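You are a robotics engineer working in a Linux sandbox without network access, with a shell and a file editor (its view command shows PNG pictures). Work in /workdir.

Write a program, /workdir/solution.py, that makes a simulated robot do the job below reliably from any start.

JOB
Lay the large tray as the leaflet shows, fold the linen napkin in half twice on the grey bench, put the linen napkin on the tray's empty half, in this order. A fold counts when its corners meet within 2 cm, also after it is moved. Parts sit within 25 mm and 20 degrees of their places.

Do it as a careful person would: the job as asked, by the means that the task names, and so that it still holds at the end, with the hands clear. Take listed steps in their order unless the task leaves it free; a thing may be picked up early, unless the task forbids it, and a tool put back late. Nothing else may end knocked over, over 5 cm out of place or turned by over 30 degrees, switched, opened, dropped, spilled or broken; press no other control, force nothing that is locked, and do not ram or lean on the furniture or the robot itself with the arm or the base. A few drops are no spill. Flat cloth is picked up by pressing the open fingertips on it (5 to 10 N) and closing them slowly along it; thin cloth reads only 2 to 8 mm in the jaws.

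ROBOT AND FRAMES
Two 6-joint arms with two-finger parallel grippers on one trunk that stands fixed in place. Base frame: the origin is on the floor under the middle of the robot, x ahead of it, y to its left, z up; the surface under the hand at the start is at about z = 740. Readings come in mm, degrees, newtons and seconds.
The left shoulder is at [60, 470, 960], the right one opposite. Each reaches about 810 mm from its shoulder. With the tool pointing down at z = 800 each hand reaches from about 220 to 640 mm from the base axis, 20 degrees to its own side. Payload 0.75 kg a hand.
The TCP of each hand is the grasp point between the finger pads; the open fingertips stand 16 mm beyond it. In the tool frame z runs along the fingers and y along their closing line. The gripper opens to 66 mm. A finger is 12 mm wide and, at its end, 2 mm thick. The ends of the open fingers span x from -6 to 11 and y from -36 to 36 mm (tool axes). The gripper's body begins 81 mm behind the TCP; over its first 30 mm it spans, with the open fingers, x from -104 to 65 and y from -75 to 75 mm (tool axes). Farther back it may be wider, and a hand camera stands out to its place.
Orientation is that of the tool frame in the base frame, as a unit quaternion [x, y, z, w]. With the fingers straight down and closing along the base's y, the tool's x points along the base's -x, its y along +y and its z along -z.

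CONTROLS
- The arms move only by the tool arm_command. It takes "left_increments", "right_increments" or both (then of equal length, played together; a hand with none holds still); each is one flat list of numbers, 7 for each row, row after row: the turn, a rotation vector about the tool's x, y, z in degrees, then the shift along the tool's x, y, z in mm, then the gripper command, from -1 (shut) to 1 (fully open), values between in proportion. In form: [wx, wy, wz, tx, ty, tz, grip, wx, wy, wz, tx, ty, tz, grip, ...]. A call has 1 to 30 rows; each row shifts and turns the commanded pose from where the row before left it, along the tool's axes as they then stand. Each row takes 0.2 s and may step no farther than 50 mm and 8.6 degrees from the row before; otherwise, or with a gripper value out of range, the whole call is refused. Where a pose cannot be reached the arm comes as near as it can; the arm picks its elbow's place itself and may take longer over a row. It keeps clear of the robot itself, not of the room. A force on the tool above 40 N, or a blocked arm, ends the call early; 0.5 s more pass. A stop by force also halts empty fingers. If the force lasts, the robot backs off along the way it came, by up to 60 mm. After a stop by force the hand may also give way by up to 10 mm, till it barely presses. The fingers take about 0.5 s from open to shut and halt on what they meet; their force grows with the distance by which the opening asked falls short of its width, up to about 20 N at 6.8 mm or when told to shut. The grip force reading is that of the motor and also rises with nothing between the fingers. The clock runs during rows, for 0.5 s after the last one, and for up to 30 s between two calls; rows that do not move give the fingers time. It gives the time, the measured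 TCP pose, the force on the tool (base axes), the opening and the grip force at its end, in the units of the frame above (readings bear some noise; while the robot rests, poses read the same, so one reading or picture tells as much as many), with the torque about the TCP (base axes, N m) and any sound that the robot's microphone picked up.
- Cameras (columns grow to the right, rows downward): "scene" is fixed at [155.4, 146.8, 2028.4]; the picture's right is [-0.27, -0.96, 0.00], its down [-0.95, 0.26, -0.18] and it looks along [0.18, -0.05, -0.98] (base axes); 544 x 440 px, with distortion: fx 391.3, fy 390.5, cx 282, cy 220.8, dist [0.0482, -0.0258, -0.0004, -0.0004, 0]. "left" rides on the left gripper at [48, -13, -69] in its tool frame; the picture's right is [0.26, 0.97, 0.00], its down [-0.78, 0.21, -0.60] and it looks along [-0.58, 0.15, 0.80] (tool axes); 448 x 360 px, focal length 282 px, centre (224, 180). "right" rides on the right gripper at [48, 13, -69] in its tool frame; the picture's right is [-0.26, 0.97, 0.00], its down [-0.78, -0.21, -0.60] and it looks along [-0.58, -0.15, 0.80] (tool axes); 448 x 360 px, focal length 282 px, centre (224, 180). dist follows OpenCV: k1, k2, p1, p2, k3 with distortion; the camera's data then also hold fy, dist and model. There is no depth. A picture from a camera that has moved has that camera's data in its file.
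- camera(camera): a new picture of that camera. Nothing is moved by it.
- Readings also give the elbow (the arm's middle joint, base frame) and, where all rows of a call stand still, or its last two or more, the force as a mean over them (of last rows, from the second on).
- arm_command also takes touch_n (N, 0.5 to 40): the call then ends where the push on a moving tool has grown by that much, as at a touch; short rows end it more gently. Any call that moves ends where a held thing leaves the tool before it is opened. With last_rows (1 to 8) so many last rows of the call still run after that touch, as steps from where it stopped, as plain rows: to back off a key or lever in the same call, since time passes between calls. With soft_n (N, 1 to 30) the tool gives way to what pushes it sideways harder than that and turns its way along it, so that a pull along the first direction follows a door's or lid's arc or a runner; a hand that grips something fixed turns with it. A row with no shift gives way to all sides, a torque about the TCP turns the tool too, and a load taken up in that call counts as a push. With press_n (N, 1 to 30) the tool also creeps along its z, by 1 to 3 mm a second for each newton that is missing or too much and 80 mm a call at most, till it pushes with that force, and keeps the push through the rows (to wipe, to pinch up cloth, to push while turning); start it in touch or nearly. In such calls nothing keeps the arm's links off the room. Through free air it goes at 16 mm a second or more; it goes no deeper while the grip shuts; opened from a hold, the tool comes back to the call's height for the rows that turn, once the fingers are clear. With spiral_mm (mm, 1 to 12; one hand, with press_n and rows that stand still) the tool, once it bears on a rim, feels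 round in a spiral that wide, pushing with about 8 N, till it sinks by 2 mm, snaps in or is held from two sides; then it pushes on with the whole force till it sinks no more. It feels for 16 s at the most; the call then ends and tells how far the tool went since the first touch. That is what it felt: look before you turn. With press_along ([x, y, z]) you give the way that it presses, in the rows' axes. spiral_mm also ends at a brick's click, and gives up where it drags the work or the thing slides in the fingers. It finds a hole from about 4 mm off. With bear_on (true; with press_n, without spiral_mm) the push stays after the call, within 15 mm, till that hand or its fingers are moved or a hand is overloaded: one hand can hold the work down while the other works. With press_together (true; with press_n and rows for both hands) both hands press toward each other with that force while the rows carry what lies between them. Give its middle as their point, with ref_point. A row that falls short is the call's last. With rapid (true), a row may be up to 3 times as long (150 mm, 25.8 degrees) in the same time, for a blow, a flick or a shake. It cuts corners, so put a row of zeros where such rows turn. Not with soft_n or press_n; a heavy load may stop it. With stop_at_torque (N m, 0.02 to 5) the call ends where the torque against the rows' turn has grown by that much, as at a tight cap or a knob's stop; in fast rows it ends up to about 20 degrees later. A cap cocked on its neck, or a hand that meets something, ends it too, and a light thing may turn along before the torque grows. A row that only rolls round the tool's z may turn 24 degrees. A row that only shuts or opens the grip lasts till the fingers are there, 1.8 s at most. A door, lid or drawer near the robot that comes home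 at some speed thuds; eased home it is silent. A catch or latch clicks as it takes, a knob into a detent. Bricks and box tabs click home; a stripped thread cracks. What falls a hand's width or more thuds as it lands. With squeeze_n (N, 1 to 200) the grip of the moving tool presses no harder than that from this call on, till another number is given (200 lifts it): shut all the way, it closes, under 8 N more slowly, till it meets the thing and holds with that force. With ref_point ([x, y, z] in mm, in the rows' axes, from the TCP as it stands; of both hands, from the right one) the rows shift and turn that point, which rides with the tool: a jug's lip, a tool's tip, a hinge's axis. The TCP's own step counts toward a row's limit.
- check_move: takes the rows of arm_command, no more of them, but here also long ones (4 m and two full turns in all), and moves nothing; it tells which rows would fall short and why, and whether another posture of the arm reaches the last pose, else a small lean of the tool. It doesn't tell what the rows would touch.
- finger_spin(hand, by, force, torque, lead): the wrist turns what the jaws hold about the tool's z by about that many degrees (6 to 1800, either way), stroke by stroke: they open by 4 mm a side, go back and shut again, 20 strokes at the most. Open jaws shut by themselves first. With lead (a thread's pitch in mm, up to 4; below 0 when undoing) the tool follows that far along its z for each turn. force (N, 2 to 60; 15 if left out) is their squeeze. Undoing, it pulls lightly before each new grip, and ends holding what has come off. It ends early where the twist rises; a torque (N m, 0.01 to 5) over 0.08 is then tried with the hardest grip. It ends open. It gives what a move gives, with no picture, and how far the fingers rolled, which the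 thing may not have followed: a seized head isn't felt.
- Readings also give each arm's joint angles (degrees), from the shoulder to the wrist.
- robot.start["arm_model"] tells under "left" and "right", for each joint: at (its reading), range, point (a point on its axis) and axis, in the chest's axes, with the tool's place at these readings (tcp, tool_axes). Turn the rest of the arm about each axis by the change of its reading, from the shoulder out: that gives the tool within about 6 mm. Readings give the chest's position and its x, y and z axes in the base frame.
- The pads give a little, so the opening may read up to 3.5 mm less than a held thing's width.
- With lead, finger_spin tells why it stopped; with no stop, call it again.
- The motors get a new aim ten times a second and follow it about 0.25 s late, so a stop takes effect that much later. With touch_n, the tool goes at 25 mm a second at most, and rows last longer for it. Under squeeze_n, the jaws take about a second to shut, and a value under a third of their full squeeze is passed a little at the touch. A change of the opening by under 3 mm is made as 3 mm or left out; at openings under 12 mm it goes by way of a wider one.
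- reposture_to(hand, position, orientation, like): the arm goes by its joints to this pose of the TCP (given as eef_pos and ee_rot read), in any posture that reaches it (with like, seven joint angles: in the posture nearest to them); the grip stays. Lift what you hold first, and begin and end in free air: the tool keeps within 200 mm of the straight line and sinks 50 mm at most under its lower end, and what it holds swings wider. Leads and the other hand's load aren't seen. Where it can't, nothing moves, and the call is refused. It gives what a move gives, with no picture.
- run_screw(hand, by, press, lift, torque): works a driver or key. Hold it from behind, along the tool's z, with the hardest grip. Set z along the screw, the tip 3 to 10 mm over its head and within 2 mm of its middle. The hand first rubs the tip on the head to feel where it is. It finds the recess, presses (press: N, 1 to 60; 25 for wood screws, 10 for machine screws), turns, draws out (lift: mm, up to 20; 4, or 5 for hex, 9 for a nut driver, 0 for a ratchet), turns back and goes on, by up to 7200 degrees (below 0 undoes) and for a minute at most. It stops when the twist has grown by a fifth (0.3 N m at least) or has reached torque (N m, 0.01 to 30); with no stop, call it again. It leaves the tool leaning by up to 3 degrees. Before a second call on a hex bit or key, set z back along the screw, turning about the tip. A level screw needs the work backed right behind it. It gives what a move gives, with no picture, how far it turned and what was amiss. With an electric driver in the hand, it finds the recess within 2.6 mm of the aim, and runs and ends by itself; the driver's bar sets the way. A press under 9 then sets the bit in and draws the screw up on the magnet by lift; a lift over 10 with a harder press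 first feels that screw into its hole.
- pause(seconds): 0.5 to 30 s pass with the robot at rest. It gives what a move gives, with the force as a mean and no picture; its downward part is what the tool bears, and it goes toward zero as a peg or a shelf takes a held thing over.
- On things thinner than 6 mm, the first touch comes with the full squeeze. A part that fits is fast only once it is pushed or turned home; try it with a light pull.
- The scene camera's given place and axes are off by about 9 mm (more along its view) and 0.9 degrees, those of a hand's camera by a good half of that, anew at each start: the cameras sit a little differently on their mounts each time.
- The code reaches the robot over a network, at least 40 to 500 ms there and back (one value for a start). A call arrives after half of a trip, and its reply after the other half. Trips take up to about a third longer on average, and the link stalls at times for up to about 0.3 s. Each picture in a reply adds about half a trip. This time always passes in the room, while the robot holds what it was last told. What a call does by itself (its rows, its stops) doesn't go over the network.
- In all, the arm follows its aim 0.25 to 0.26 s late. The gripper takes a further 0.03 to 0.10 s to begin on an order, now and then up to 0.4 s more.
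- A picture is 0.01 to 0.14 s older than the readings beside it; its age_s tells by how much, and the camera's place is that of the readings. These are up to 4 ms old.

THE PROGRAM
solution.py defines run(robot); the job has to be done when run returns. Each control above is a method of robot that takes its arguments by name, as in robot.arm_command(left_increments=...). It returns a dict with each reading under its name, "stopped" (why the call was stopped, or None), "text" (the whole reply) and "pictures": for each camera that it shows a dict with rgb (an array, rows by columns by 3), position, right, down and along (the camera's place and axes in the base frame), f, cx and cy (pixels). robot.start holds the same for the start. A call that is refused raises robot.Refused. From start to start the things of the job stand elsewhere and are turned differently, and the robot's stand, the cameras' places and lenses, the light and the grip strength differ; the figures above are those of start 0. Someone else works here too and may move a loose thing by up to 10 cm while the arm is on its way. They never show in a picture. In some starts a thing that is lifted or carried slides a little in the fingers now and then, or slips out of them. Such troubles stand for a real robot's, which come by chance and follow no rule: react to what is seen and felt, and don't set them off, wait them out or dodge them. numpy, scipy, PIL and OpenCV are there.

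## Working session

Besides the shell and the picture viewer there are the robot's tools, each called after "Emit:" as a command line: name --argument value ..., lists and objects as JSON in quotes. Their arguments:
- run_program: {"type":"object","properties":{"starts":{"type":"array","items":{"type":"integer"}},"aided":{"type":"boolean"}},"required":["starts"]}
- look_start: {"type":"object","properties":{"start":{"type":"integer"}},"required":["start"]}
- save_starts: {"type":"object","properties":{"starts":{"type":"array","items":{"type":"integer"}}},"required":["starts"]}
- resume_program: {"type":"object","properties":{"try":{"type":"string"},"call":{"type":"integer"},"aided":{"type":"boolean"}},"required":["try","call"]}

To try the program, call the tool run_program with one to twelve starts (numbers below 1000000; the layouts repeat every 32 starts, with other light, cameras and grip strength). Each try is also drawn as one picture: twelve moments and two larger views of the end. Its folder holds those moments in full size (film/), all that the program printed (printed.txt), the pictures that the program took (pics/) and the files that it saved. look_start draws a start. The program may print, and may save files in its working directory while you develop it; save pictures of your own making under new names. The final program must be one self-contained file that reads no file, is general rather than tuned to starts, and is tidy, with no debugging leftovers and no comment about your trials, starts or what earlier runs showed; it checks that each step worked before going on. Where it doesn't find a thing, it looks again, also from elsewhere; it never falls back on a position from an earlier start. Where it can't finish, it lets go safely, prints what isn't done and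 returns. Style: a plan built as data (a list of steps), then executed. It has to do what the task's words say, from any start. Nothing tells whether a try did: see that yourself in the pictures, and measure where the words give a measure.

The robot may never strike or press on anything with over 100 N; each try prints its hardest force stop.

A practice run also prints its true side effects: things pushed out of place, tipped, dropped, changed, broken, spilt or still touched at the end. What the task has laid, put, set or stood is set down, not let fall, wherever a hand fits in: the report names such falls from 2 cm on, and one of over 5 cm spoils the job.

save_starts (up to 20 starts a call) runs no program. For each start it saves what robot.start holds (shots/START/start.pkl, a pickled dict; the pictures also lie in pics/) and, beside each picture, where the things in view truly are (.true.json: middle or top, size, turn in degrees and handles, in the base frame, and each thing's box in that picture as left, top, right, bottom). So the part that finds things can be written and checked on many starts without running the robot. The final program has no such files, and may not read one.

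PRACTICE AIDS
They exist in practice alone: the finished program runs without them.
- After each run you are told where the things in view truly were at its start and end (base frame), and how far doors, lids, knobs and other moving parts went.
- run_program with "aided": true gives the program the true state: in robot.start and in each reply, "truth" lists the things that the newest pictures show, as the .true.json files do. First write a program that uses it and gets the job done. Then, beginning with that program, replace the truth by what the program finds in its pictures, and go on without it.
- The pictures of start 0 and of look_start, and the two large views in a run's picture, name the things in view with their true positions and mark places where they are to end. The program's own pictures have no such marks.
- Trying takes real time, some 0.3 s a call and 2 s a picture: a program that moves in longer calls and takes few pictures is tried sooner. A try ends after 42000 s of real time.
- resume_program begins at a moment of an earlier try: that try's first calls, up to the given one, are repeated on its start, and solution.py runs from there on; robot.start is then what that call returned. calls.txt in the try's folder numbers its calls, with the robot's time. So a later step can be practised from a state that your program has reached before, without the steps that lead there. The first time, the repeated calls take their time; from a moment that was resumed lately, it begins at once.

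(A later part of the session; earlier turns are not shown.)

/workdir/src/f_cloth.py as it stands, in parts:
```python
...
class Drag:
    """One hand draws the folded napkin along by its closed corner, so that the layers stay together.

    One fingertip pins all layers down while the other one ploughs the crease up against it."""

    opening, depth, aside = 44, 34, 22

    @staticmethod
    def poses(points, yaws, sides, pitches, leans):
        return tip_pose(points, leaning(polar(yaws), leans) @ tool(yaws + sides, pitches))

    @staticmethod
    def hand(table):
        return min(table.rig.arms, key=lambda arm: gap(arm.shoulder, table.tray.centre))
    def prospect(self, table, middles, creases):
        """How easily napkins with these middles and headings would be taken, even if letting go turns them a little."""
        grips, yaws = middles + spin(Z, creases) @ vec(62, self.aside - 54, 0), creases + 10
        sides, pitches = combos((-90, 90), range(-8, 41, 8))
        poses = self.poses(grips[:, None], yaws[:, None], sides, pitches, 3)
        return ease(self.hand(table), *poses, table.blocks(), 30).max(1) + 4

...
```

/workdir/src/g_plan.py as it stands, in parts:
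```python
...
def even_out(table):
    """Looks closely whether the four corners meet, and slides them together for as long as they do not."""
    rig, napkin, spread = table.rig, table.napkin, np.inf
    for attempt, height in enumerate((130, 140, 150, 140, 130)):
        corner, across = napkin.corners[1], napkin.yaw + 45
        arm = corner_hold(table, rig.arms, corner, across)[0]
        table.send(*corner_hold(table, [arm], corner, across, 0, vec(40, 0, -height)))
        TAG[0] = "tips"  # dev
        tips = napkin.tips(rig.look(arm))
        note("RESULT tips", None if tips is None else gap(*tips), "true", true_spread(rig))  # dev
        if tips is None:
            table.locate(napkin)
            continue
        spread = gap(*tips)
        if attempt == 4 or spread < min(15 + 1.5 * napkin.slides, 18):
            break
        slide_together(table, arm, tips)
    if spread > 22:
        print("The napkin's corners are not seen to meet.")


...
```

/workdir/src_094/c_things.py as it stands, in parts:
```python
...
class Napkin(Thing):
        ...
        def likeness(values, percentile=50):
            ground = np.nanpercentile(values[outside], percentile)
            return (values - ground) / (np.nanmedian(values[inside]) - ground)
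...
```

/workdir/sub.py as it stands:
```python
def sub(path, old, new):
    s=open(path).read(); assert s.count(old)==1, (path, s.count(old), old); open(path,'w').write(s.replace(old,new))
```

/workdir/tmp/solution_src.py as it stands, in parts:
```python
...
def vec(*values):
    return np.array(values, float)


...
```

```bash
cd /workdir && sed -n 150,311p src/c_things.py && cat t102.py && cat res2.py && cat t97.py && cat judge95.py && cat sub.py
```

```text
        """The wall is pinched just under the rim, away from the handle."""
        around, roll, skew = combos(range(45, 316, 15), (-90, 90), (-66, -52, -36, -18, 0, 18, 36, 52, 66))
        axes, steep = (tool(around + 180, 13, roll) @ spin(Y, angle) for angle in (skew, np.clip(skew, -36, 36)))
        tips = polar(around) * 47.5 + Z * 55 + axes[..., 2] * TIP
        return stages((tips - steep[..., 2] * 75, axes), (tips - steep[..., 2] * 32, axes), (tips, axes),
                      (tips + Z * (68 if laid else 46), axes)), -np.abs(skew) / 18


class Holder(Thing):
    name, size, height = "sugar holder", (40, 64), 24


class Sachet(Thing):
    """Its heading runs through its face while it stands in the holder, and along its length once it lies."""

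    name, standing = "sugar sachet", True
    step, yaws, least, distance, pitches = 6, range(-90, 90, 12), 0.45, 260, (5, 20, -10)
    opening, parting, squeeze, widths, tolerance, girth, dock = 66, 58, 5, (42, 54), 13, 44, 35

    def __init__(self, holder):
        self.holder = holder

    size = property(lambda self: (6, 50) if self.standing else (72, 50))
    height = property(lambda self: 77 if self.standing else 5)
    hollow = property(lambda self: not self.standing)

    def edges(self):
        if not self.standing:
            return [(*sides(rectangle(*self.size, 3), 8), "maroon", 1)]
        points, outs = sides(vec((0, -25, 24), (0, 25, 24), (0, 25, 77), (0, -25, 77)), 8, X)
        return [(points[12:28], outs[12:28], "maroon", 2), (*sides(rectangle(*self.holder.size, 8), 5), "green", 1)]

    def see(self, view, around, reach, level):
        """It is looked for as it was last known, standing or lying, and then the other way."""
        for _ in range(2):
            if super().see(view, around, reach, level):
                if self.standing:
                    self.holder.centre, self.holder.yaw = self.centre, self.yaw
                return True
            self.standing = not self.standing
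        return False

    def holds(self, laid=False):
        """It is held by its side edges near one end, so that it can swing flat between the fingertips."""
        end, roll, pitch, skew, lean = combos((0, 180), (0, 180), range(5, 56, 10), (0, -10, 10, -20, 20), (25, 35))
        if self.standing and not laid:
            axes = spin(X, skew) @ tool(end, pitch, roll)
            tips, lift = Z * (63 - np.abs(skew[:, None]) * 0.4) + axes[..., 2] * 6, 42
        else:
            axes = tool(end, -lean, roll)
            tips, lift = polar(end) * 20 + Z * 4.5, 50
        fingers = axes[..., 2]
        liking = -np.abs(pitch + lean - 70) / 20 - np.abs(skew) / 5
        return stages(*((tips + shift, axes) for shift in (-fingers * 75, -fingers * 30, 0, Z * lift))), liking


class Napkin(Thing):
    """Its own y points to an open edge; once it is folded twice, its own x points to the second crease."""

    name, size, height, folds, slides = "napkin", (NAPKIN_SIDE, NAPKIN_SIDE), 8, 0, 0
    scatter = 60  # how far from the open corner a layer's tip may lie
    step, least, slop, distance, pitches = 12, 0.5, 7, 400, (-15, 0, -15)
    sizes = [size], [(NAPKIN_SIDE, 122), (NAPKIN_SIDE, 100)], [(124, 124), (102, 124), (124, 102), (102, 102)]

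    symmetry = property(lambda self: 180 if self.folds == 1 else 90)
    yaws = property(lambda self: self.yaw + np.arange(-self.symmetry / 2, self.symmetry / 2, 5))

    def edges(self):
        return [(*sides(rectangle(*self.size, 1), 12), "cloth", 1)]

    def outline(self, centre, yaw):
        """The corners of the napkin's ideal shape at a place."""
        return centre + rectangle(*self.size, 0.5 + self.folds) @ spin(Z, yaw).T

    @staticmethod
    def brightness(view):
        return np.exp(view.colours["cloth"] / 4)

    def see(self, view, *where):
        """It is looked for in narrower sizes too, since the creases take up more or less of the cloth."""
        for self.size in self.sizes[self.folds]:
            if super().see(view, *where) and self.measure(view):
                return True
        return False

    def measure(self, view):
        """Finds the corners that it really has, its rim where that lies flat and the middles of two opposite sides."""
        corners = ideal = self.outline(self.centre, self.yaw)
        scale = view.lens[0, 0] / self.distance
        for reach in (14, 7, 4):
            points, outs = sides(corners, 20)
            trace = Trace(view, self.brightness(view), points, np.cross(Z, outs), reach * scale)
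            rim = view.onto(trace.pixels, ideal[0, 2])

            def moved(x):
                return ideal + np.c_[x.reshape(4, 2), np.zeros(4)]

            def misfit(x):
                points, outs = sides(moved(x), 20)
                return np.r_[((points - rim) * outs).sum(1)[trace.good], x / 30, (pdist(moved(x)) - pdist(ideal)) / 12]
            corners = moved(least_squares(misfit, (corners - ideal)[:, :2].ravel(), loss="soft_l1").x)
        to_creases = ((corners[3] - rim) @ polar(self.yaw + vec(-90, 0)).T)[:, :self.folds]
        flat = trace.good & (to_creases > 42).all(1)
        self.corners, self.rim, self.tangents = corners, rim[flat], np.cross(Z, outs)[flat]
        if self.folds == 2:
            self.centre, self.yaw = at_height(corners.mean(0), self.centre[2]), heading(corners[3] - corners[1]) + 45
        self.waist = np.median(np.where(trace.good[:, None], rim, points).reshape(4, 20, 3)[::2, 7:13], axis=1)
        note("corners", corners[:, :2].round(1).tolist(), trace.good.reshape(4, -1).sum(1))  # dev
        return trace.good.reshape(4, -1).sum(1).min() > 4 and flat.sum() > 9

    def as_seen(self, view, point):
        """Where a hand that has this view finds a point of the napkin; None if the napkin no longer lies there."""
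        play = 20, 20, 3, 0.05, 0.05, 0.5
        shifted, trace = register(view, self.brightness(view), self.rim, self.tangents, 10, play)
        seen = at_height(view.origin + view.axes @ shifted.axes.T @ (point - shifted.origin), point[2])
        note("as seen", seen - point, int(trace.good.sum()), len(self.rim))  # dev
        return seen if trace.good.sum() > 9 and gap(seen, point) < 7 else None

    def open_corner(self, view, tries=2):
        """A fine grid round the open corner, and where on it there is cloth and where a stripe; None if unclear."""
        corner = self.corners[1]
        points = grid(corner, 76, 0.5, corner[2] - 1).reshape(305, 305, 3)
        rgb = sample(cv2.GaussianBlur(view.rgb, (0, 0), 0.6), view.project(points))
        white, tint = rgb.min(2), np.log((rgb[..., :1] + 4) / (rgb[..., 1:] + 4))
        beside, shown, away = self.blocks()[0].beside(points), np.isfinite(white), gap(points, corner)
        inside, outside = shown & (beside < -8) & (away < 75), shown & (beside > 12) & (away < 54)
        if min(inside.sum(), outside.sum()) < 500 or shown[away < 34].mean() < 0.8:
            return None

        def likeness(values, percentile=50):
            ground = np.nanpercentile(values[outside], percentile)
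            return (values - ground) / (np.nanmedian(values[inside]) - ground)
        lit = likeness(white, 75) > 0.5
        shaded = (likeness(white) > 0.2) & (likeness(ndimage.gaussian_filter(tint[..., 1], 1.2)) > 0.7)
        cloth = (closed(ndimage.binary_opening(lit | shaded), 9) > 0) & (away < 72)
        cloth = ndimage.binary_fill_holes(part_at(cloth, inside))
        if tries and 20 < away[cloth].min(initial=99) < 72:
            self.corners[1] = points[cloth][away[cloth].argmin()] + Z
            return self.open_corner(view, tries - 1)
        inside &= ndimage.binary_erosion(closed(lit, 15), iterations=12, border_value=1)
        if not inside.any():
            return None
        parts = ndimage.label(inside & (tint[..., 0] > np.percentile(tint[inside, 0], (50, 98)).mean()))[0]
        return points, np.where(shown, cloth, np.nan), (parts > 0) & (np.bincount(parts.ravel())[parts] > 200)

    def tips(self, view):
        """The two layers' corners that lie farthest apart, or None; the outline shows some, the stripes the top one."""
        seen = self.open_corner(view)
        if seen is None:
            return None
        (points, cover, stripes), corner, outward = seen, self.corners[1], polar(self.yaw + 135)
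        cloth, share, away = cover > 0, ndimage.gaussian_filter(cover, 6, truncate=2), gap(points, corner)
        tips, ahead = points[cloth & (share < 0.44) & (away < 36)], np.where(cloth, points @ outward, -np.inf)
        on_free_edge = cloth & (share < 0.46) & (away < self.scatter) & ((points - corner) @ polar(self.yaw) < 12)
        strays = points[on_free_edge & (ahead == ndimage.maximum_filter(ahead, 19))]
        if not len(tips) or not stripes.any():
            return None
        top = points[stripes][np.argmax(points[stripes] @ outward)] + outward * 29.5
        top = points[cloth][gap(points[cloth], top).argmin()]
        tips = np.r_[tips[tips @ outward > np.max(tips @ outward) - 16], strays, [top]]
        self.dbg = points[cloth & ~ndimage.binary_erosion(cloth)]  # dev
        return tips[list(np.unravel_index(gap(tips[:, None], tips).argmax(), (len(tips),) * 2))]
from t83 import *
from t87 import flat
import sys
D=[d for d in D if int(d['run'])<96]
UT={('2015',225):14,('2015',243):21,('2015',300):29,('2017',276):11,('2019',280):26,('2002',270):22,('2019',213):40,('2017',230):34,('2016',279):12}
def cases():
    prev=None
    for d in D:
        n=napkin_of(d)
        if prev and (prev['run'],prev['s'])==(d['run'],d['s']) and (d['slid'] or prev.get('sc')):
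            d['sc']=prev.get('sc') if not d['slid'] else min(float(prev['seen'] if prev['seen'] not in (None,'None') else 50)+8,60); n.scatter=d['sc']
        prev=d
        yield f"{d['run']}:{d['s']}:{d['i']}",n,view_of(d['l']),d['own'],pdist(d['own'][:,:2]).max(),pdist(d['own']).max(),bool(d.get('sc'))
    for s,t,nd,vd in pickle.load(open('tmp/un.pkl','rb')):
        if (s,t) in UT:
            n=Napkin(); n.__dict__.update(nd); v=View.__new__(View); v.__dict__.update(vd)
            yield f'u:{s}:{t}',n,v,np.zeros((0,3)),UT[s,t],UT[s,t],n.slides>0
C=list(cases())
def evaluate(tips,show=0,lim=18):
    out=[];ims=[];names=[]
    for name,n0,v,own,t2,t3,slid in C:
        n=copy.deepcopy(n0); t=tips(n,v); seen=-1 if t is None else gap(*t); out.append((t2,seen,t3,slid))
        bad=(t3>20.5 and seen<lim and t3<45) or (t3<16 and seen>=lim) or seen<0 or seen>t2+9
        if bad:
            names.append(f'{name} {t2:.0f}/{t3:.0f} seen {seen:.0f}')
            if show: ims.append(flat(v,n,t,own,names[-1],2.5))
    o=A(out); ok=o[:,1]>=0
    for f in (0,1):
        m=ok&(o[:,3]==f)&(o[:,2]<45); e=(o[:,1]-o[:,0])[m]
        print('slid' if f else 'raw ',m.sum(),'pct',np.percentile(e,[2,10,25,50,75,90,98]).round(1),'rms',np.sqrt(np.mean(np.clip(e,-12,12)**2)).round(2),*[f"| {l}: miss {(m&(o[:,1]<l)&(o[:,2]>20.5)).sum()}/{(m&(o[:,2]>20.5)).sum()} needless {(m&(o[:,1]>=l)&(o[:,2]<17)).sum()}" for l in (16,17,18,19,20)])
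    print('none',(~ok).sum(),len(names))
    if show: sheet(ims[(show-1)*28:show*28],7,'tmp/a.png')
    return o
if __name__=='__main__': evaluate(Napkin.tips,int(sys.argv[1]))
import sys,re
from dv import last
for r in last(sys.argv[1]):
    N=open(r+'/notes.txt').read().split('\n'); out=[]
    for l in N:
        if l.startswith('RESULT fold the napkin in half again'): out.append('F2 '+l.split()[-1])
        elif l.startswith('RESULT fold'): out.append('F1 '+l[l.find('['):].replace('.0','').replace(' ',''))
        elif l.startswith('RESULT tips'): w=l.split(); out.append(f"t{w[2].split('.')[0]}/{w[4]}")
        elif l.startswith('RESULT lifted'): out.append('>'+l.split()[-1])
        elif l.startswith('RESULT smooth'): out.append('sm'+l.split(']]')[1].split()[0].split('.')[0])
        elif l.startswith('VARIANT') and len(l)>11: out.append(re.sub(r"[^-\d,]",'',l))
        elif l.startswith('RESULT carry'): out.append('carry'+re.sub(r'\s+',' ',l[12:]))
        elif l.startswith('TROUBLE'): out.append(l)
        elif l.startswith('STOP'): out.append('STOP')
        elif l.startswith('REL pinch') and l.split(' w ')[1].startswith('0.'): out.append('miss')
    print(r.split('start')[1],*out)
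from dv import *
import re
rows=[]
for run in '053 064 068 070 078 080 081 084'.split():
    for r in last(run):
        try: L=pickle.load(open(r+'/log.pkl','rb'))
        except: continue
        N=open(r+'/notes.txt').read().split('\n'); s=r.split('start')[1]
        k=[i for i,l in enumerate(L) if l['tag']=='drawn']
        if len(k)!=1: continue
        k=k[0]
        ib=max(i for i in range(k) if L[i]['tag']=='tips'); ip=max(i for i in range(k) if L[i]['tag']=='pinch'); it=min(i for i in range(k,len(L)) if L[i]['tag']=='tips')
        def rel(i):
            t=thing(L[i]['truth'],'linen napkin')
            if not t: return None
            c=A(t['own_corners']); m=A(t['centre']); o=unit(at_height(c.mean(0)-m,0)); a=np.cross(Z,o)
            d=c-c.mean(0); return np.c_[d@o,d@a,d[:,2]]
        R=[rel(i) for i in (ib,ip,k,it)]
        if any(x is None for x in R) or pdist(R[0]).max()>30: continue
        opts=[l for l in N if l.startswith('option ')][-4:]
        e=opts[-1].split()[2]; o=[l for l in opts[:3] if l.split()[2]==e][0].split()[1:]
        w=[l for l in N if l.startswith('REL pinch')]; w=[l for l in N if l.startswith('REL drawn')][0].split()[2]
        slid=sum(L[i]['tag']=='slid' for i in range(k))
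        rows.append((pdist(R[3]).max()-pdist(R[0]).max(),run,s,[round(pdist(x).max()) for x in R],slid,w,' '.join(x.split('.')[0] for x in o),R))
pickle.dump(rows,open('tmp/drag.pkl','wb'))
for d,run,s,sp,slid,w,o,R in sorted(rows,key=lambda r:-r[0]):
    if d>3.5 or d<-2.5: print(s,sp,'sl',slid,'w',w,'|',o,'| out',(R[3]-R[0])[:,0].round().astype(int),'lat',(R[3]-R[0])[:,1].round().astype(int))
print(len(rows),np.mean([r[0] for r in rows]),np.std([r[0] for r in rows]))
for f in (0,1): print(f,np.mean([r[0] for r in rows if (r[4]>0)==f]),np.mean([r[3] for r in rows if (r[4]>0)==f],0))
import numpy as np, itertools
D={
2012:[[348,-384,748],[351,-385,749],[350,-387,749],[343,-392,749]],
2013:[[376,-169,748],[390,-167,748],[384,-169,748],[378,-175,749]],
2014:[[394,-158,748],[393,-165,750],[389,-160,749],[397,-165,749]],
2015:[[384,-283,748],[387,-311,759],[387,-310,752],[394,-304,749]],
2016:[[335,-274,748],[345,-281,762],[344,-274,760],[339,-278,760]],
2017:[[381,-272,748],[378,-281,769],[378,-275,762],[376,-282,762]],
2018:[[377,-162,753],[375,-168,754],[377,-164,753],[375,-174,752]],
2019:[[339,-2,748],[344,-17,750],[334,-28,748],[343,-14,754]],
2020:[[399,-303,758],[405,-312,759],[403,-305,758],[398,-308,758]],
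2021:[[339,-207,749],[330,-217,749],[331,-212,748],[333,-217,748]],
2022:[[395,-316,748],[393,-328,752],[389,-323,752],[397,-322,749]],
2023:[[375,-375,748],[371,-378,751],[363,-374,748],[368,-383,750]],
}
for k,co in D.items():
    co=np.array(co,float)
    print(k,'spread %.1f'%max(np.linalg.norm(a-b) for a,b in itertools.combinations(co,2)),'flat %.1f'%max(np.linalg.norm((a-b)[:2]) for a,b in itertools.combinations(co,2)))
def sub(path, old, new):
    s=open(path).read(); assert s.count(old)==1, (path, s.count(old), old); open(path,'w').write(s.replace(old,new))
```

```bash
cd /workdir && cp -r src src_104 && python3 - <<'E'
from sub import sub
sub('src/f_cloth.py','opening, depth, aside = 44, 34, 22','opening, depth, aside = 28, 18, 17')
sub('src/f_cloth.py','vec(62, self.aside - 54, 0)','vec(68, self.aside - 54, 0)')
sub('src/c_things.py','''        shaded = (likeness(white) > 0.2) & (likeness(ndimage.gaussian_filter(tint[..., 1], 1.2)) > 0.7)
''','''        shaded = (white > 0.35 * np.median(white[inside])) & (likeness(ndimage.gaussian_filter(tint[..., 1], 1.2)) > 0.8)
''')
sub('src/c_things.py','''        tips, ahead = points[cloth & (share < 0.44) & (away < 36)], np.where(cloth, points @ outward, -np.inf)
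''','''        inward = np.stack(np.gradient(share), -1)
        pointing_out = inward @ outward[:2] < -0.72 * np.linalg.norm(inward, axis=-1)
        tips = points[cloth & pointing_out & (share < 0.44) & (away < 36)]
        ahead = np.where(cloth, points @ outward, -np.inf)
''')
sub('src/c_things.py','''        shaded = (white > 0.35 * np.median(white[inside])) & (likeness(ndimage.gaussian_filter(tint[..., 1], 1.2)) > 0.8)
''','''        tinted = likeness(ndimage.gaussian_filter(tint[..., 1], 1.2)) > 0.8
        shaded = tinted & (white > 0.35 * np.median(white[inside]))
''')
sub('src/g_plan.py','min(15 + 1.5 * napkin.slides, 18)','min(17 + napkin.slides, 19)')
E
./mk.sh && time python3 t102.py 1; cat dv.py | head -30; ls runs 2>/dev/null | tail -3
```

```text
raw  219 pct [-13.6  -7.   -3.8  -0.2   2.    2.9   3.8] rms 4.32 | 16: miss 4/52 needless 15 | 17: miss 5/52 needless 8 | 18: miss 6/52 needless 3 | 19: miss 7/52 needless 1 | 20: miss 7/52 needless 1
slid 177 pct [-10.5  -5.1  -2.1   0.8   2.4   4.3  12.3] rms 4.24 | 16: miss 3/27 needless 7 | 17: miss 5/27 needless 5 | 18: miss 5/27 needless 4 | 19: miss 5/27 needless 1 | 20: miss 6/27 needless 0
none 0 21
import glob,sys,time
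src=''.join(open(f).read() for f in sorted(glob.glob('src/*.py')))
src=src.replace('__CAL__','{}').replace('__STATE__','None')
exec(compile(src,'solution_src','exec'))
open('tmp/solution_src.py','w').write(src)
from sheet import sheet
def load(run): return pickle.load(open(sorted(glob.glob(f'runs/{run}*'))[0]+'/log.pkl','rb'))
def arm_of(l,name=None):
    a=Arm.__new__(Arm); a.__dict__.update(l['arms'][name or l['cam']]); return a
def view_of(l):
    v=View(l['pic'])
    if l['cam']=='scene': return v.shifted(l['scene_error'])
    a=arm_of(l); return a.calibrated(v,a.angles,a.errors)
def canvas(v,sc=1):
    return cv2.resize(v.rgb[...,::-1].astype(np.uint8),None,fx=sc,fy=sc,interpolation=cv2.INTER_CUBIC)
def dots(im,px,col=(0,0,255),sc=1,r=1):
    for p in np.reshape(px,(-1,2)):
        if np.all(np.abs(p)<3000): cv2.circle(im,tuple(np.int32(((p+.5)*sc-.5)*16)),int(r*16),col,-1,cv2.LINE_AA,4)
def last(n=None):
    n=n or sorted(glob.glob('runs/*/log.pkl'))[-1].split('/')[1][:3]
    return sorted(glob.glob(f'runs/{n}*'),key=lambda r:int(r.split('start')[1].split('_')[0]))
def logs(n=None): return [(r.split('start')[1],pickle.load(open(r+'/log.pkl','rb'))) for r in last(n) if glob.glob(r+'/log.pkl')]
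def tile(l,sc,label=''):
    im=l['pic']['rgb'][...,::-1].copy()
    im=cv2.rotate(im,cv2.ROTATE_180) if l['cam']!='scene' else cv2.resize(im,(448,360),interpolation=cv2.INTER_AREA)
    im=cv2.resize(im,None,fx=sc,fy=sc,interpolation=cv2.INTER_AREA if sc<1 else cv2.INTER_CUBIC)
    cv2.putText(im,f"{label} {l['cam'][0]} {l['tag']}",(4,14),0,0.45,(0,255,255),1,cv2.LINE_AA); return im
102_start1200
103_start1226
104_start1212
real	0m26.827s
user	0m24.265s
sys	0m2.634s
```

Emit:
run_program --starts '[1416,1417,1418,1419,1420,1421,1422,1423,1424,1425,1426,1427]' --aided true

```text
start 1416: the program ran to its end; ended at 474 s after 235 calls; force stops 0; side effects: none; picture: runs/105_start1416/film.png
truly, at the start (base frame, mm): green saucer middle [335.0, 175.0, 751.0], turned 176.0 degrees; green cup middle [521.0, 274.0, 771.0], turned 164.0 degrees; sugar sachet middle [624.0, -261.0, 781.0], turned -106.0 degrees; linen napkin middle [450.0, -50.0, 740.0], its own corners [[305.0, 85.0, 740.0], [315.0, -195.0, 740.0], [595.0, -185.0, 740.0], [585.0, 95.0, 740.0]], 100% lying open; grey bench top [610.0, -150.0, 740.0], turned -90.0 degrees; tray's empty half top [440.0, -332.0, 748.0], turned -90.0 degrees; large wooden tray middle [440.0, -415.0, 748.0], turned -90.0 degrees; sugar holder middle [624.0, -261.0, 752.0], turned -106.0 degrees; leaflet middle [813.0, -317.0, 873.0], turned -84.0 degrees
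truly, at the end (base frame, mm): green saucer middle [477.0, -500.0, 759.0], turned 173.0 degrees; green cup middle [461.0, -497.0, 786.0], turned -175.0 degrees; sugar sachet middle [359.0, -505.0, 750.0], turned 0.0 degrees; linen napkin middle [433.0, -334.0, 753.0], its own corners [[395.0, -258.0, 749.0], [393.0, -264.0, 764.0], [390.0, -260.0, 764.0], [391.0, -266.0, 759.0]], 17% lying open; grey bench top [610.0, -150.0, 740.0], turned -90.0 degrees; tray's empty half top [440.0, -332.0, 748.0], turned -90.0 degrees; large wooden tray middle [440.0, -415.0, 748.0], turned -90.0 degrees

start 1417: the program ran to its end; ended at 678 s after 284 calls; force stops 0; side effects: none; picture: runs/105_start1417/film.png
truly, at the start (base frame, mm): green saucer middle [356.0, 323.0, 751.0], turned -86.0 degrees; green cup middle [665.0, 180.0, 771.0], turned -74.0 degrees; sugar sachet middle [629.0, -223.0, 781.0], turned -75.0 degrees; linen napkin middle [442.0, 42.0, 740.0], its own corners [[290.0, 168.0, 740.0], [316.0, -110.0, 740.0], [594.0, -84.0, 740.0], [568.0, 194.0, 740.0]], 100% lying open; grey bench top [610.0, -50.0, 740.0], turned -90.0 degrees; tray's empty half top [440.0, -232.0, 748.0], turned -90.0 degrees; dark post middle [400.0, -1090.0, 830.0], turned -90.0 degrees; dark post middle [450.0, -1090.0, 830.0], turned -90.0 degrees; brass finial middle [500.0, -1040.0, 775.0], turned -90.0 degrees; dark post middle [500.0, -1090.0, 830.0], turned -90.0 degrees; pale post middle [400.0, -1140.0, 830.0], turned -90.0 degrees
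truly, at the end (base frame, mm): green saucer middle [476.0, -398.0, 759.0], turned -81.0 degrees; green cup middle [467.0, -399.0, 787.0], turned 175.0 degrees; sugar sachet middle [359.0, -400.0, 750.0], turned 180.0 degrees; linen napkin middle [441.0, -227.0, 752.0], its own corners [[403.0, -152.0, 748.0], [400.0, -164.0, 750.0], [406.0, -151.0, 754.0], [406.0, -153.0, 748.0]], 18% lying open; grey bench top [610.0, -50.0, 740.0], turned -90.0 degrees; tray's empty half top [440.0, -232.0, 748.0], turned -90.0 degrees; large wooden tray middle [440.0, -315.0, 748.0], turned -90.0 degrees

start 1418: the program ran to its end; ended at 482 s after 234 calls; force stops 0; side effects: none; picture: runs/105_start1418/film.png
truly, at the start (base frame, mm): green saucer middle [368.0, 233.0, 751.0], turned -86.0 degrees; green cup middle [552.0, 271.0, 771.0], turned 130.0 degrees; sugar sachet middle [582.0, -230.0, 781.0], turned -88.0 degrees; linen napkin middle [381.0, -53.0, 740.0], its own corners [[248.0, 94.0, 740.0], [234.0, -186.0, 740.0], [514.0, -200.0, 740.0], [528.0, 80.0, 740.0]], 100% lying open; grey bench top [560.0, -150.0, 740.0], turned -90.0 degrees; tray's empty half top [390.0, -332.0, 748.0], turned -90.0 degrees; large wooden tray middle [390.0, -415.0, 748.0], turned -90.0 degrees; sugar holder middle [582.0, -230.0, 752.0], turned -88.0 degrees; leaflet middle [732.0, -438.0, 873.0], turned -92.0 degrees
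truly, at the end (base frame, mm): green saucer middle [423.0, -494.0, 759.0], turned -85.0 degrees; green cup middle [403.0, -493.0, 786.0], turned -176.0 degrees; sugar sachet middle [308.0, -500.0, 750.0], turned -179.0 degrees; linen napkin middle [394.0, -331.0, 751.0], its own corners [[342.0, -263.0, 748.0], [350.0, -254.0, 752.0], [342.0, -253.0, 752.0], [345.0, -261.0, 751.0]], 20% lying open; grey bench top [560.0, -150.0, 740.0], turned -90.0 degrees; tray's empty half top [390.0, -332.0, 748.0], turned -90.0 degrees; large wooden tray middle [390.0, -415.0, 748.0], turned -90.0 degrees

start 1419: the program ran to its end; ended at 552 s after 269 calls; force stops 0; side effects: none; picture: runs/105_start1419/film.png
truly, at the start (base frame, mm): green saucer middle [400.0, 396.0, 751.0], turned -84.0 degrees; green cup middle [582.0, 274.0, 771.0], turned -81.0 degrees; sugar sachet middle [566.0, -218.0, 781.0], turned -94.0 degrees; linen napkin middle [386.0, 16.0, 740.0], its own corners [[239.0, 148.0, 740.0], [254.0, -131.0, 740.0], [533.0, -116.0, 740.0], [518.0, 163.0, 740.0]], 100% lying open; grey bench top [560.0, -100.0, 740.0], turned -90.0 degrees; tray's empty half top [390.0, -282.0, 748.0], turned -90.0 degrees; microwave timer dial middle [550.0, 876.0, 1007.0], turned to 0.0 degrees (shut 0.0, open 300.0); large wooden tray middle [390.0, -365.0, 748.0], turned -90.0 degrees; sugar holder middle [566.0, -218.0, 752.0], turned -94.0 degrees; leaflet middle [733.0, -239.0, 873.0], turned -95.0 degrees
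truly, at the end (base frame, mm): green saucer middle [424.0, -448.0, 759.0], turned -81.0 degrees; green cup middle [414.0, -449.0, 787.0], turned -174.0 degrees; sugar sachet middle [307.0, -451.0, 750.0], turned -1.0 degrees; linen napkin middle [387.0, -275.0, 753.0], its own corners [[341.0, -205.0, 748.0], [348.0, -203.0, 748.0], [342.0, -202.0, 748.0], [342.0, -207.0, 749.0]], 18% lying open; grey bench top [560.0, -100.0, 740.0], turned -90.0 degrees; tray's empty half top [390.0, -282.0, 748.0], turned -90.0 degrees; large wooden tray middle [390.0, -365.0, 748.0], turned -90.0 degrees
truly, parts that move: microwave timer dial turns from 0 (shut) to 300 (open) degrees: 0 at the start, 0 to 0 on the way, 0 at the end

start 1420: the program ran to its end; ended at 503 s after 217 calls; force stops 0; side effects: none; picture: runs/105_start1420/film.png
truly, at the start (base frame, mm): green saucer middle [342.0, 178.0, 751.0], turned -6.0 degrees; green cup middle [560.0, 204.0, 771.0], turned -85.0 degrees; sugar sachet middle [632.0, -337.0, 781.0], turned -81.0 degrees; linen napkin middle [489.0, -82.0, 740.0], its own corners [[326.0, 31.0, 740.0], [376.0, -245.0, 740.0], [652.0, -195.0, 740.0], [602.0, 81.0, 740.0]], 100% lying open; grey bench top [610.0, -200.0, 740.0], turned -90.0 degrees; large wooden tray middle [440.0, -465.0, 748.0], turned -90.0 degrees
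truly, at the end (base frame, mm): green saucer middle [477.0, -543.0, 759.0], turned -5.0 degrees; green cup middle [463.0, -544.0, 786.0], turned -179.0 degrees; sugar sachet middle [360.0, -552.0, 750.0], turned -179.0 degrees; linen napkin middle [438.0, -376.0, 751.0], its own corners [[381.0, -311.0, 749.0], [386.0, -311.0, 751.0], [379.0, -305.0, 751.0], [384.0, -308.0, 749.0]], 18% lying open; grey bench top [610.0, -200.0, 740.0], turned -90.0 degrees; tray's empty half top [440.0, -382.0, 748.0], turned -90.0 degrees; large wooden tray middle [440.0, -465.0, 748.0], turned -90.0 degrees

start 1421: the program ran to its end; ended at 522 s after 253 calls; force stops 0; side effects: none; picture: runs/105_start1421/film.png
truly, at the start (base frame, mm): green saucer middle [348.0, 207.0, 751.0], turned -160.0 degrees; green cup middle [559.0, 192.0, 771.0], turned -155.0 degrees; sugar sachet middle [652.0, -294.0, 781.0], turned -103.0 degrees; linen napkin middle [466.0, -80.0, 740.0], its own corners [[317.0, 50.0, 740.0], [336.0, -229.0, 740.0], [615.0, -210.0, 740.0], [596.0, 69.0, 740.0]], 100% lying open; grey bench top [610.0, -200.0, 740.0], turned -90.0 degrees; tray's empty half top [440.0, -382.0, 748.0], turned -90.0 degrees; large wooden tray middle [440.0, -465.0, 748.0], turned -90.0 degrees; sugar holder middle [652.0, -294.0, 752.0], turned -103.0 degrees
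truly, at the end (base frame, mm): green saucer middle [478.0, -544.0, 759.0], turned -158.0 degrees; green cup middle [462.0, -543.0, 786.0], turned -176.0 degrees; sugar sachet middle [362.0, -554.0, 750.0], turned 180.0 degrees; linen napkin middle [437.0, -378.0, 752.0], its own corners [[408.0, -307.0, 748.0], [411.0, -306.0, 766.0], [412.0, -296.0, 752.0], [410.0, -308.0, 750.0]], 17% lying open; grey bench top [610.0, -200.0, 740.0], turned -90.0 degrees; tray's empty half top [440.0, -382.0, 748.0], turned -90.0 degrees; large wooden tray middle [440.0, -465.0, 748.0], turned -90.0 degrees

start 1422: the program ran to its end; ended at 529 s after 231 calls; force stops 0; side effects: none; picture: runs/105_start1422/film.png
truly, at the start (base frame, mm): green saucer middle [417.0, 218.0, 751.0], turned -5.0 degrees; green cup middle [601.0, 197.0, 771.0], turned 30.0 degrees; sugar sachet middle [579.0, -360.0, 781.0], turned -71.0 degrees; linen napkin middle [375.0, -53.0, 740.0], its own corners [[245.0, 97.0, 740.0], [225.0, -183.0, 740.0], [505.0, -203.0, 740.0], [525.0, 77.0, 740.0]], 100% lying open; grey bench top [560.0, -150.0, 740.0], turned -90.0 degrees; tray's empty half top [390.0, -332.0, 748.0], turned -90.0 degrees; large wooden tray middle [390.0, -415.0, 748.0], turned -90.0 degrees; sugar holder middle [579.0, -360.0, 752.0], turned -71.0 degrees; leaflet middle [796.0, -331.0, 873.0], turned -88.0 degrees
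truly, at the end (base frame, mm): green saucer middle [426.0, -499.0, 759.0], turned -3.0 degrees; green cup middle [409.0, -506.0, 786.0], turned -171.0 degrees; sugar sachet middle [307.0, -501.0, 750.0], turned -1.0 degrees; linen napkin middle [391.0, -332.0, 752.0], its own corners [[354.0, -252.0, 748.0], [346.0, -254.0, 757.0], [343.0, -254.0, 756.0], [356.0, -257.0, 754.0]], 19% lying open; grey bench top [560.0, -150.0, 740.0], turned -90.0 degrees; tray's empty half top [390.0, -332.0, 748.0], turned -90.0 degrees; large wooden tray middle [390.0, -415.0, 748.0], turned -90.0 degrees

start 1423: the program ran to its end; ended at 531 s after 270 calls; force stops 0; side effects: none; picture: runs/105_start1423/film.png
truly, at the start (base frame, mm): green saucer middle [418.0, 281.0, 751.0], turned 174.0 degrees; green cup middle [701.0, 187.0, 771.0], turned 86.0 degrees; sugar sachet middle [621.0, -116.0, 781.0], turned -87.0 degrees; linen napkin middle [450.0, 50.0, 740.0], its own corners [[305.0, 185.0, 740.0], [315.0, -95.0, 740.0], [595.0, -85.0, 740.0], [585.0, 195.0, 740.0]], 100% lying open; grey bench top [610.0, -50.0, 740.0], turned -90.0 degrees; brass finial middle [400.0, -1040.0, 775.0], turned -90.0 degrees
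truly, at the end (base frame, mm): green saucer middle [474.0, -398.0, 759.0], turned 172.0 degrees; green cup middle [458.0, -397.0, 786.0], turned -171.0 degrees; sugar sachet middle [358.0, -399.0, 750.0], turned -1.0 degrees; linen napkin middle [442.0, -232.0, 753.0], its own corners [[391.0, -171.0, 748.0], [389.0, -176.0, 765.0], [391.0, -170.0, 768.0], [383.0, -174.0, 760.0]], 17% lying open; grey bench top [610.0, -50.0, 740.0], turned -90.0 degrees; large wooden tray middle [440.0, -315.0, 748.0], turned -90.0 degrees

start 1424: the program ran to its end; ended at 588 s after 246 calls; force stops 0; side effects: none; picture: runs/105_start1424/film.png
truly, at the start (base frame, mm): green saucer middle [395.0, 283.0, 751.0], turned -4.0 degrees; green cup middle [560.0, 353.0, 771.0], turned -97.0 degrees; sugar sachet middle [574.0, -117.0, 781.0], turned -82.0 degrees; linen napkin middle [400.0, 50.0, 740.0], its own corners [[255.0, 185.0, 740.0], [265.0, -95.0, 740.0], [545.0, -85.0, 740.0], [535.0, 195.0, 740.0]], 100% lying open; grey bench top [560.0, -50.0, 740.0], turned -90.0 degrees; tray's empty half top [390.0, -232.0, 748.0], turned -90.0 degrees; sugar holder middle [574.0, -117.0, 752.0], turned -82.0 degrees; brass finial middle [350.0, -1040.0, 775.0], turned -90.0 degrees; brass finial middle [400.0, -1040.0, 775.0], turned -90.0 degrees; brass finial middle [450.0, -1040.0, 775.0], turned -90.0 degrees; dark post middle [400.0, -1090.0, 830.0], turned -90.0 degrees
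truly, at the end (base frame, mm): green saucer middle [426.0, -398.0, 759.0], turned 1.0 degrees; green cup middle [409.0, -400.0, 786.0], turned 173.0 degrees; sugar sachet middle [311.0, -398.0, 750.0], turned -179.0 degrees; linen napkin middle [390.0, -237.0, 753.0], its own corners [[332.0, -170.0, 749.0], [338.0, -174.0, 755.0], [335.0, -168.0, 750.0], [334.0, -177.0, 749.0]], 16% lying open; grey bench top [560.0, -50.0, 740.0], turned -90.0 degrees; tray's empty half top [390.0, -232.0, 748.0], turned -90.0 degrees; large wooden tray middle [390.0, -315.0, 748.0], turned -90.0 degrees

start 1425: the program ran to its end; ended at 673 s after 284 calls; force stops 0; side effects: none; picture: runs/105_start1425/film.png
truly, at the start (base frame, mm): green saucer middle [387.0, 304.0, 751.0], turned -111.0 degrees; green cup middle [610.0, 305.0, 771.0], turned -8.0 degrees; sugar sachet middle [619.0, -268.0, 781.0], turned -100.0 degrees; linen napkin middle [432.0, -13.0, 740.0], its own corners [[284.0, 119.0, 740.0], [300.0, -161.0, 740.0], [580.0, -145.0, 740.0], [564.0, 135.0, 740.0]], 100% lying open; grey bench top [610.0, -100.0, 740.0], turned -90.0 degrees; tray's empty half top [440.0, -282.0, 748.0], turned -90.0 degrees
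truly, at the end (base frame, mm): green saucer middle [475.0, -447.0, 759.0], turned -113.0 degrees; green cup middle [464.0, -446.0, 787.0], turned 180.0 degrees; sugar sachet middle [357.0, -452.0, 750.0], turned -180.0 degrees; linen napkin middle [433.0, -284.0, 752.0], its own corners [[387.0, -212.0, 748.0], [397.0, -215.0, 749.0], [387.0, -213.0, 750.0], [388.0, -217.0, 748.0]], 17% lying open; grey bench top [610.0, -100.0, 740.0], turned -90.0 degrees; tray's empty half top [440.0, -282.0, 748.0], turned -90.0 degrees; large wooden tray middle [440.0, -365.0, 748.0], turned -90.0 degrees

start 1426: the program ran to its end; ended at 550 s after 239 calls; force stops 0; side effects: none; picture: runs/105_start1426/film.png
truly, at the start (base frame, mm): green saucer middle [442.0, 325.0, 751.0], turned 33.0 degrees; green cup middle [641.0, 392.0, 771.0], turned -73.0 degrees; sugar sachet middle [687.0, -157.0, 781.0], turned -75.0 degrees; linen napkin middle [531.0, 58.0, 740.0], its own corners [[379.0, 185.0, 740.0], [404.0, -94.0, 740.0], [683.0, -69.0, 740.0], [658.0, 210.0, 740.0]], 100% lying open; grey bench top [660.0, -50.0, 740.0], turned -90.0 degrees; tray's empty half top [490.0, -232.0, 748.0], turned -90.0 degrees; microwave timer dial middle [650.0, 927.0, 1007.0], turned to 0.0 degrees (shut 0.0, open 300.0)
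truly, at the end (base frame, mm): green saucer middle [525.0, -396.0, 759.0], turned 36.0 degrees; green cup middle [512.0, -396.0, 786.0], turned -177.0 degrees; sugar sachet middle [411.0, -402.0, 750.0], turned 179.0 degrees; linen napkin middle [498.0, -231.0, 752.0], its own corners [[461.0, -155.0, 749.0], [460.0, -155.0, 751.0], [448.0, -146.0, 752.0], [456.0, -154.0, 749.0]], 20% lying open; grey bench top [660.0, -50.0, 740.0], turned -90.0 degrees; tray's empty half top [490.0, -232.0, 748.0], turned -90.0 degrees
truly, parts that move: microwave timer dial turns from 0 (shut) to 300 (open) degrees: 0 at the start, 0 to 0 on the way, 0 at the end

start 1427: the program ran to its end; ended at 537 s after 252 calls; force stops 0; side effects: none; picture: runs/105_start1427/film.png
truly, at the start (base frame, mm): green saucer middle [356.0, 232.0, 751.0], turned 173.0 degrees; green cup middle [553.0, 218.0, 771.0], turned -134.0 degrees; sugar sachet middle [640.0, -296.0, 781.0], turned -87.0 degrees; linen napkin middle [419.0, -49.0, 740.0], its own corners [[280.0, 92.0, 740.0], [278.0, -188.0, 740.0], [558.0, -190.0, 740.0], [560.0, 90.0, 740.0]], 100% lying open; grey bench top [610.0, -150.0, 740.0], turned -90.0 degrees; tray's empty half top [440.0, -332.0, 748.0], turned -90.0 degrees; microwave timer dial middle [600.0, 827.0, 1007.0], turned to 0.0 degrees (shut 0.0, open 300.0); large wooden tray middle [440.0, -415.0, 748.0], turned -90.0 degrees; sugar holder middle [640.0, -296.0, 752.0], turned -87.0 degrees
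truly, at the end (base frame, mm): green saucer middle [477.0, -497.0, 759.0], turned 172.0 degrees; green cup middle [466.0, -496.0, 787.0], turned 173.0 degrees; sugar sachet middle [359.0, -504.0, 750.0], turned -180.0 degrees; linen napkin middle [437.0, -329.0, 752.0], its own corners [[378.0, -266.0, 748.0], [384.0, -270.0, 750.0], [376.0, -274.0, 748.0], [378.0, -269.0, 748.0]], 18% lying open; grey bench top [610.0, -150.0, 740.0], turned -90.0 degrees; tray's empty half top [440.0, -332.0, 748.0], turned -90.0 degrees; large wooden tray middle [440.0, -415.0, 748.0], turned -90.0 degrees
truly, parts that move: microwave timer dial turns from 0 (shut) to 300 (open) degrees: 0 at the start, 0 to 0 on the way, 0 at the end
```

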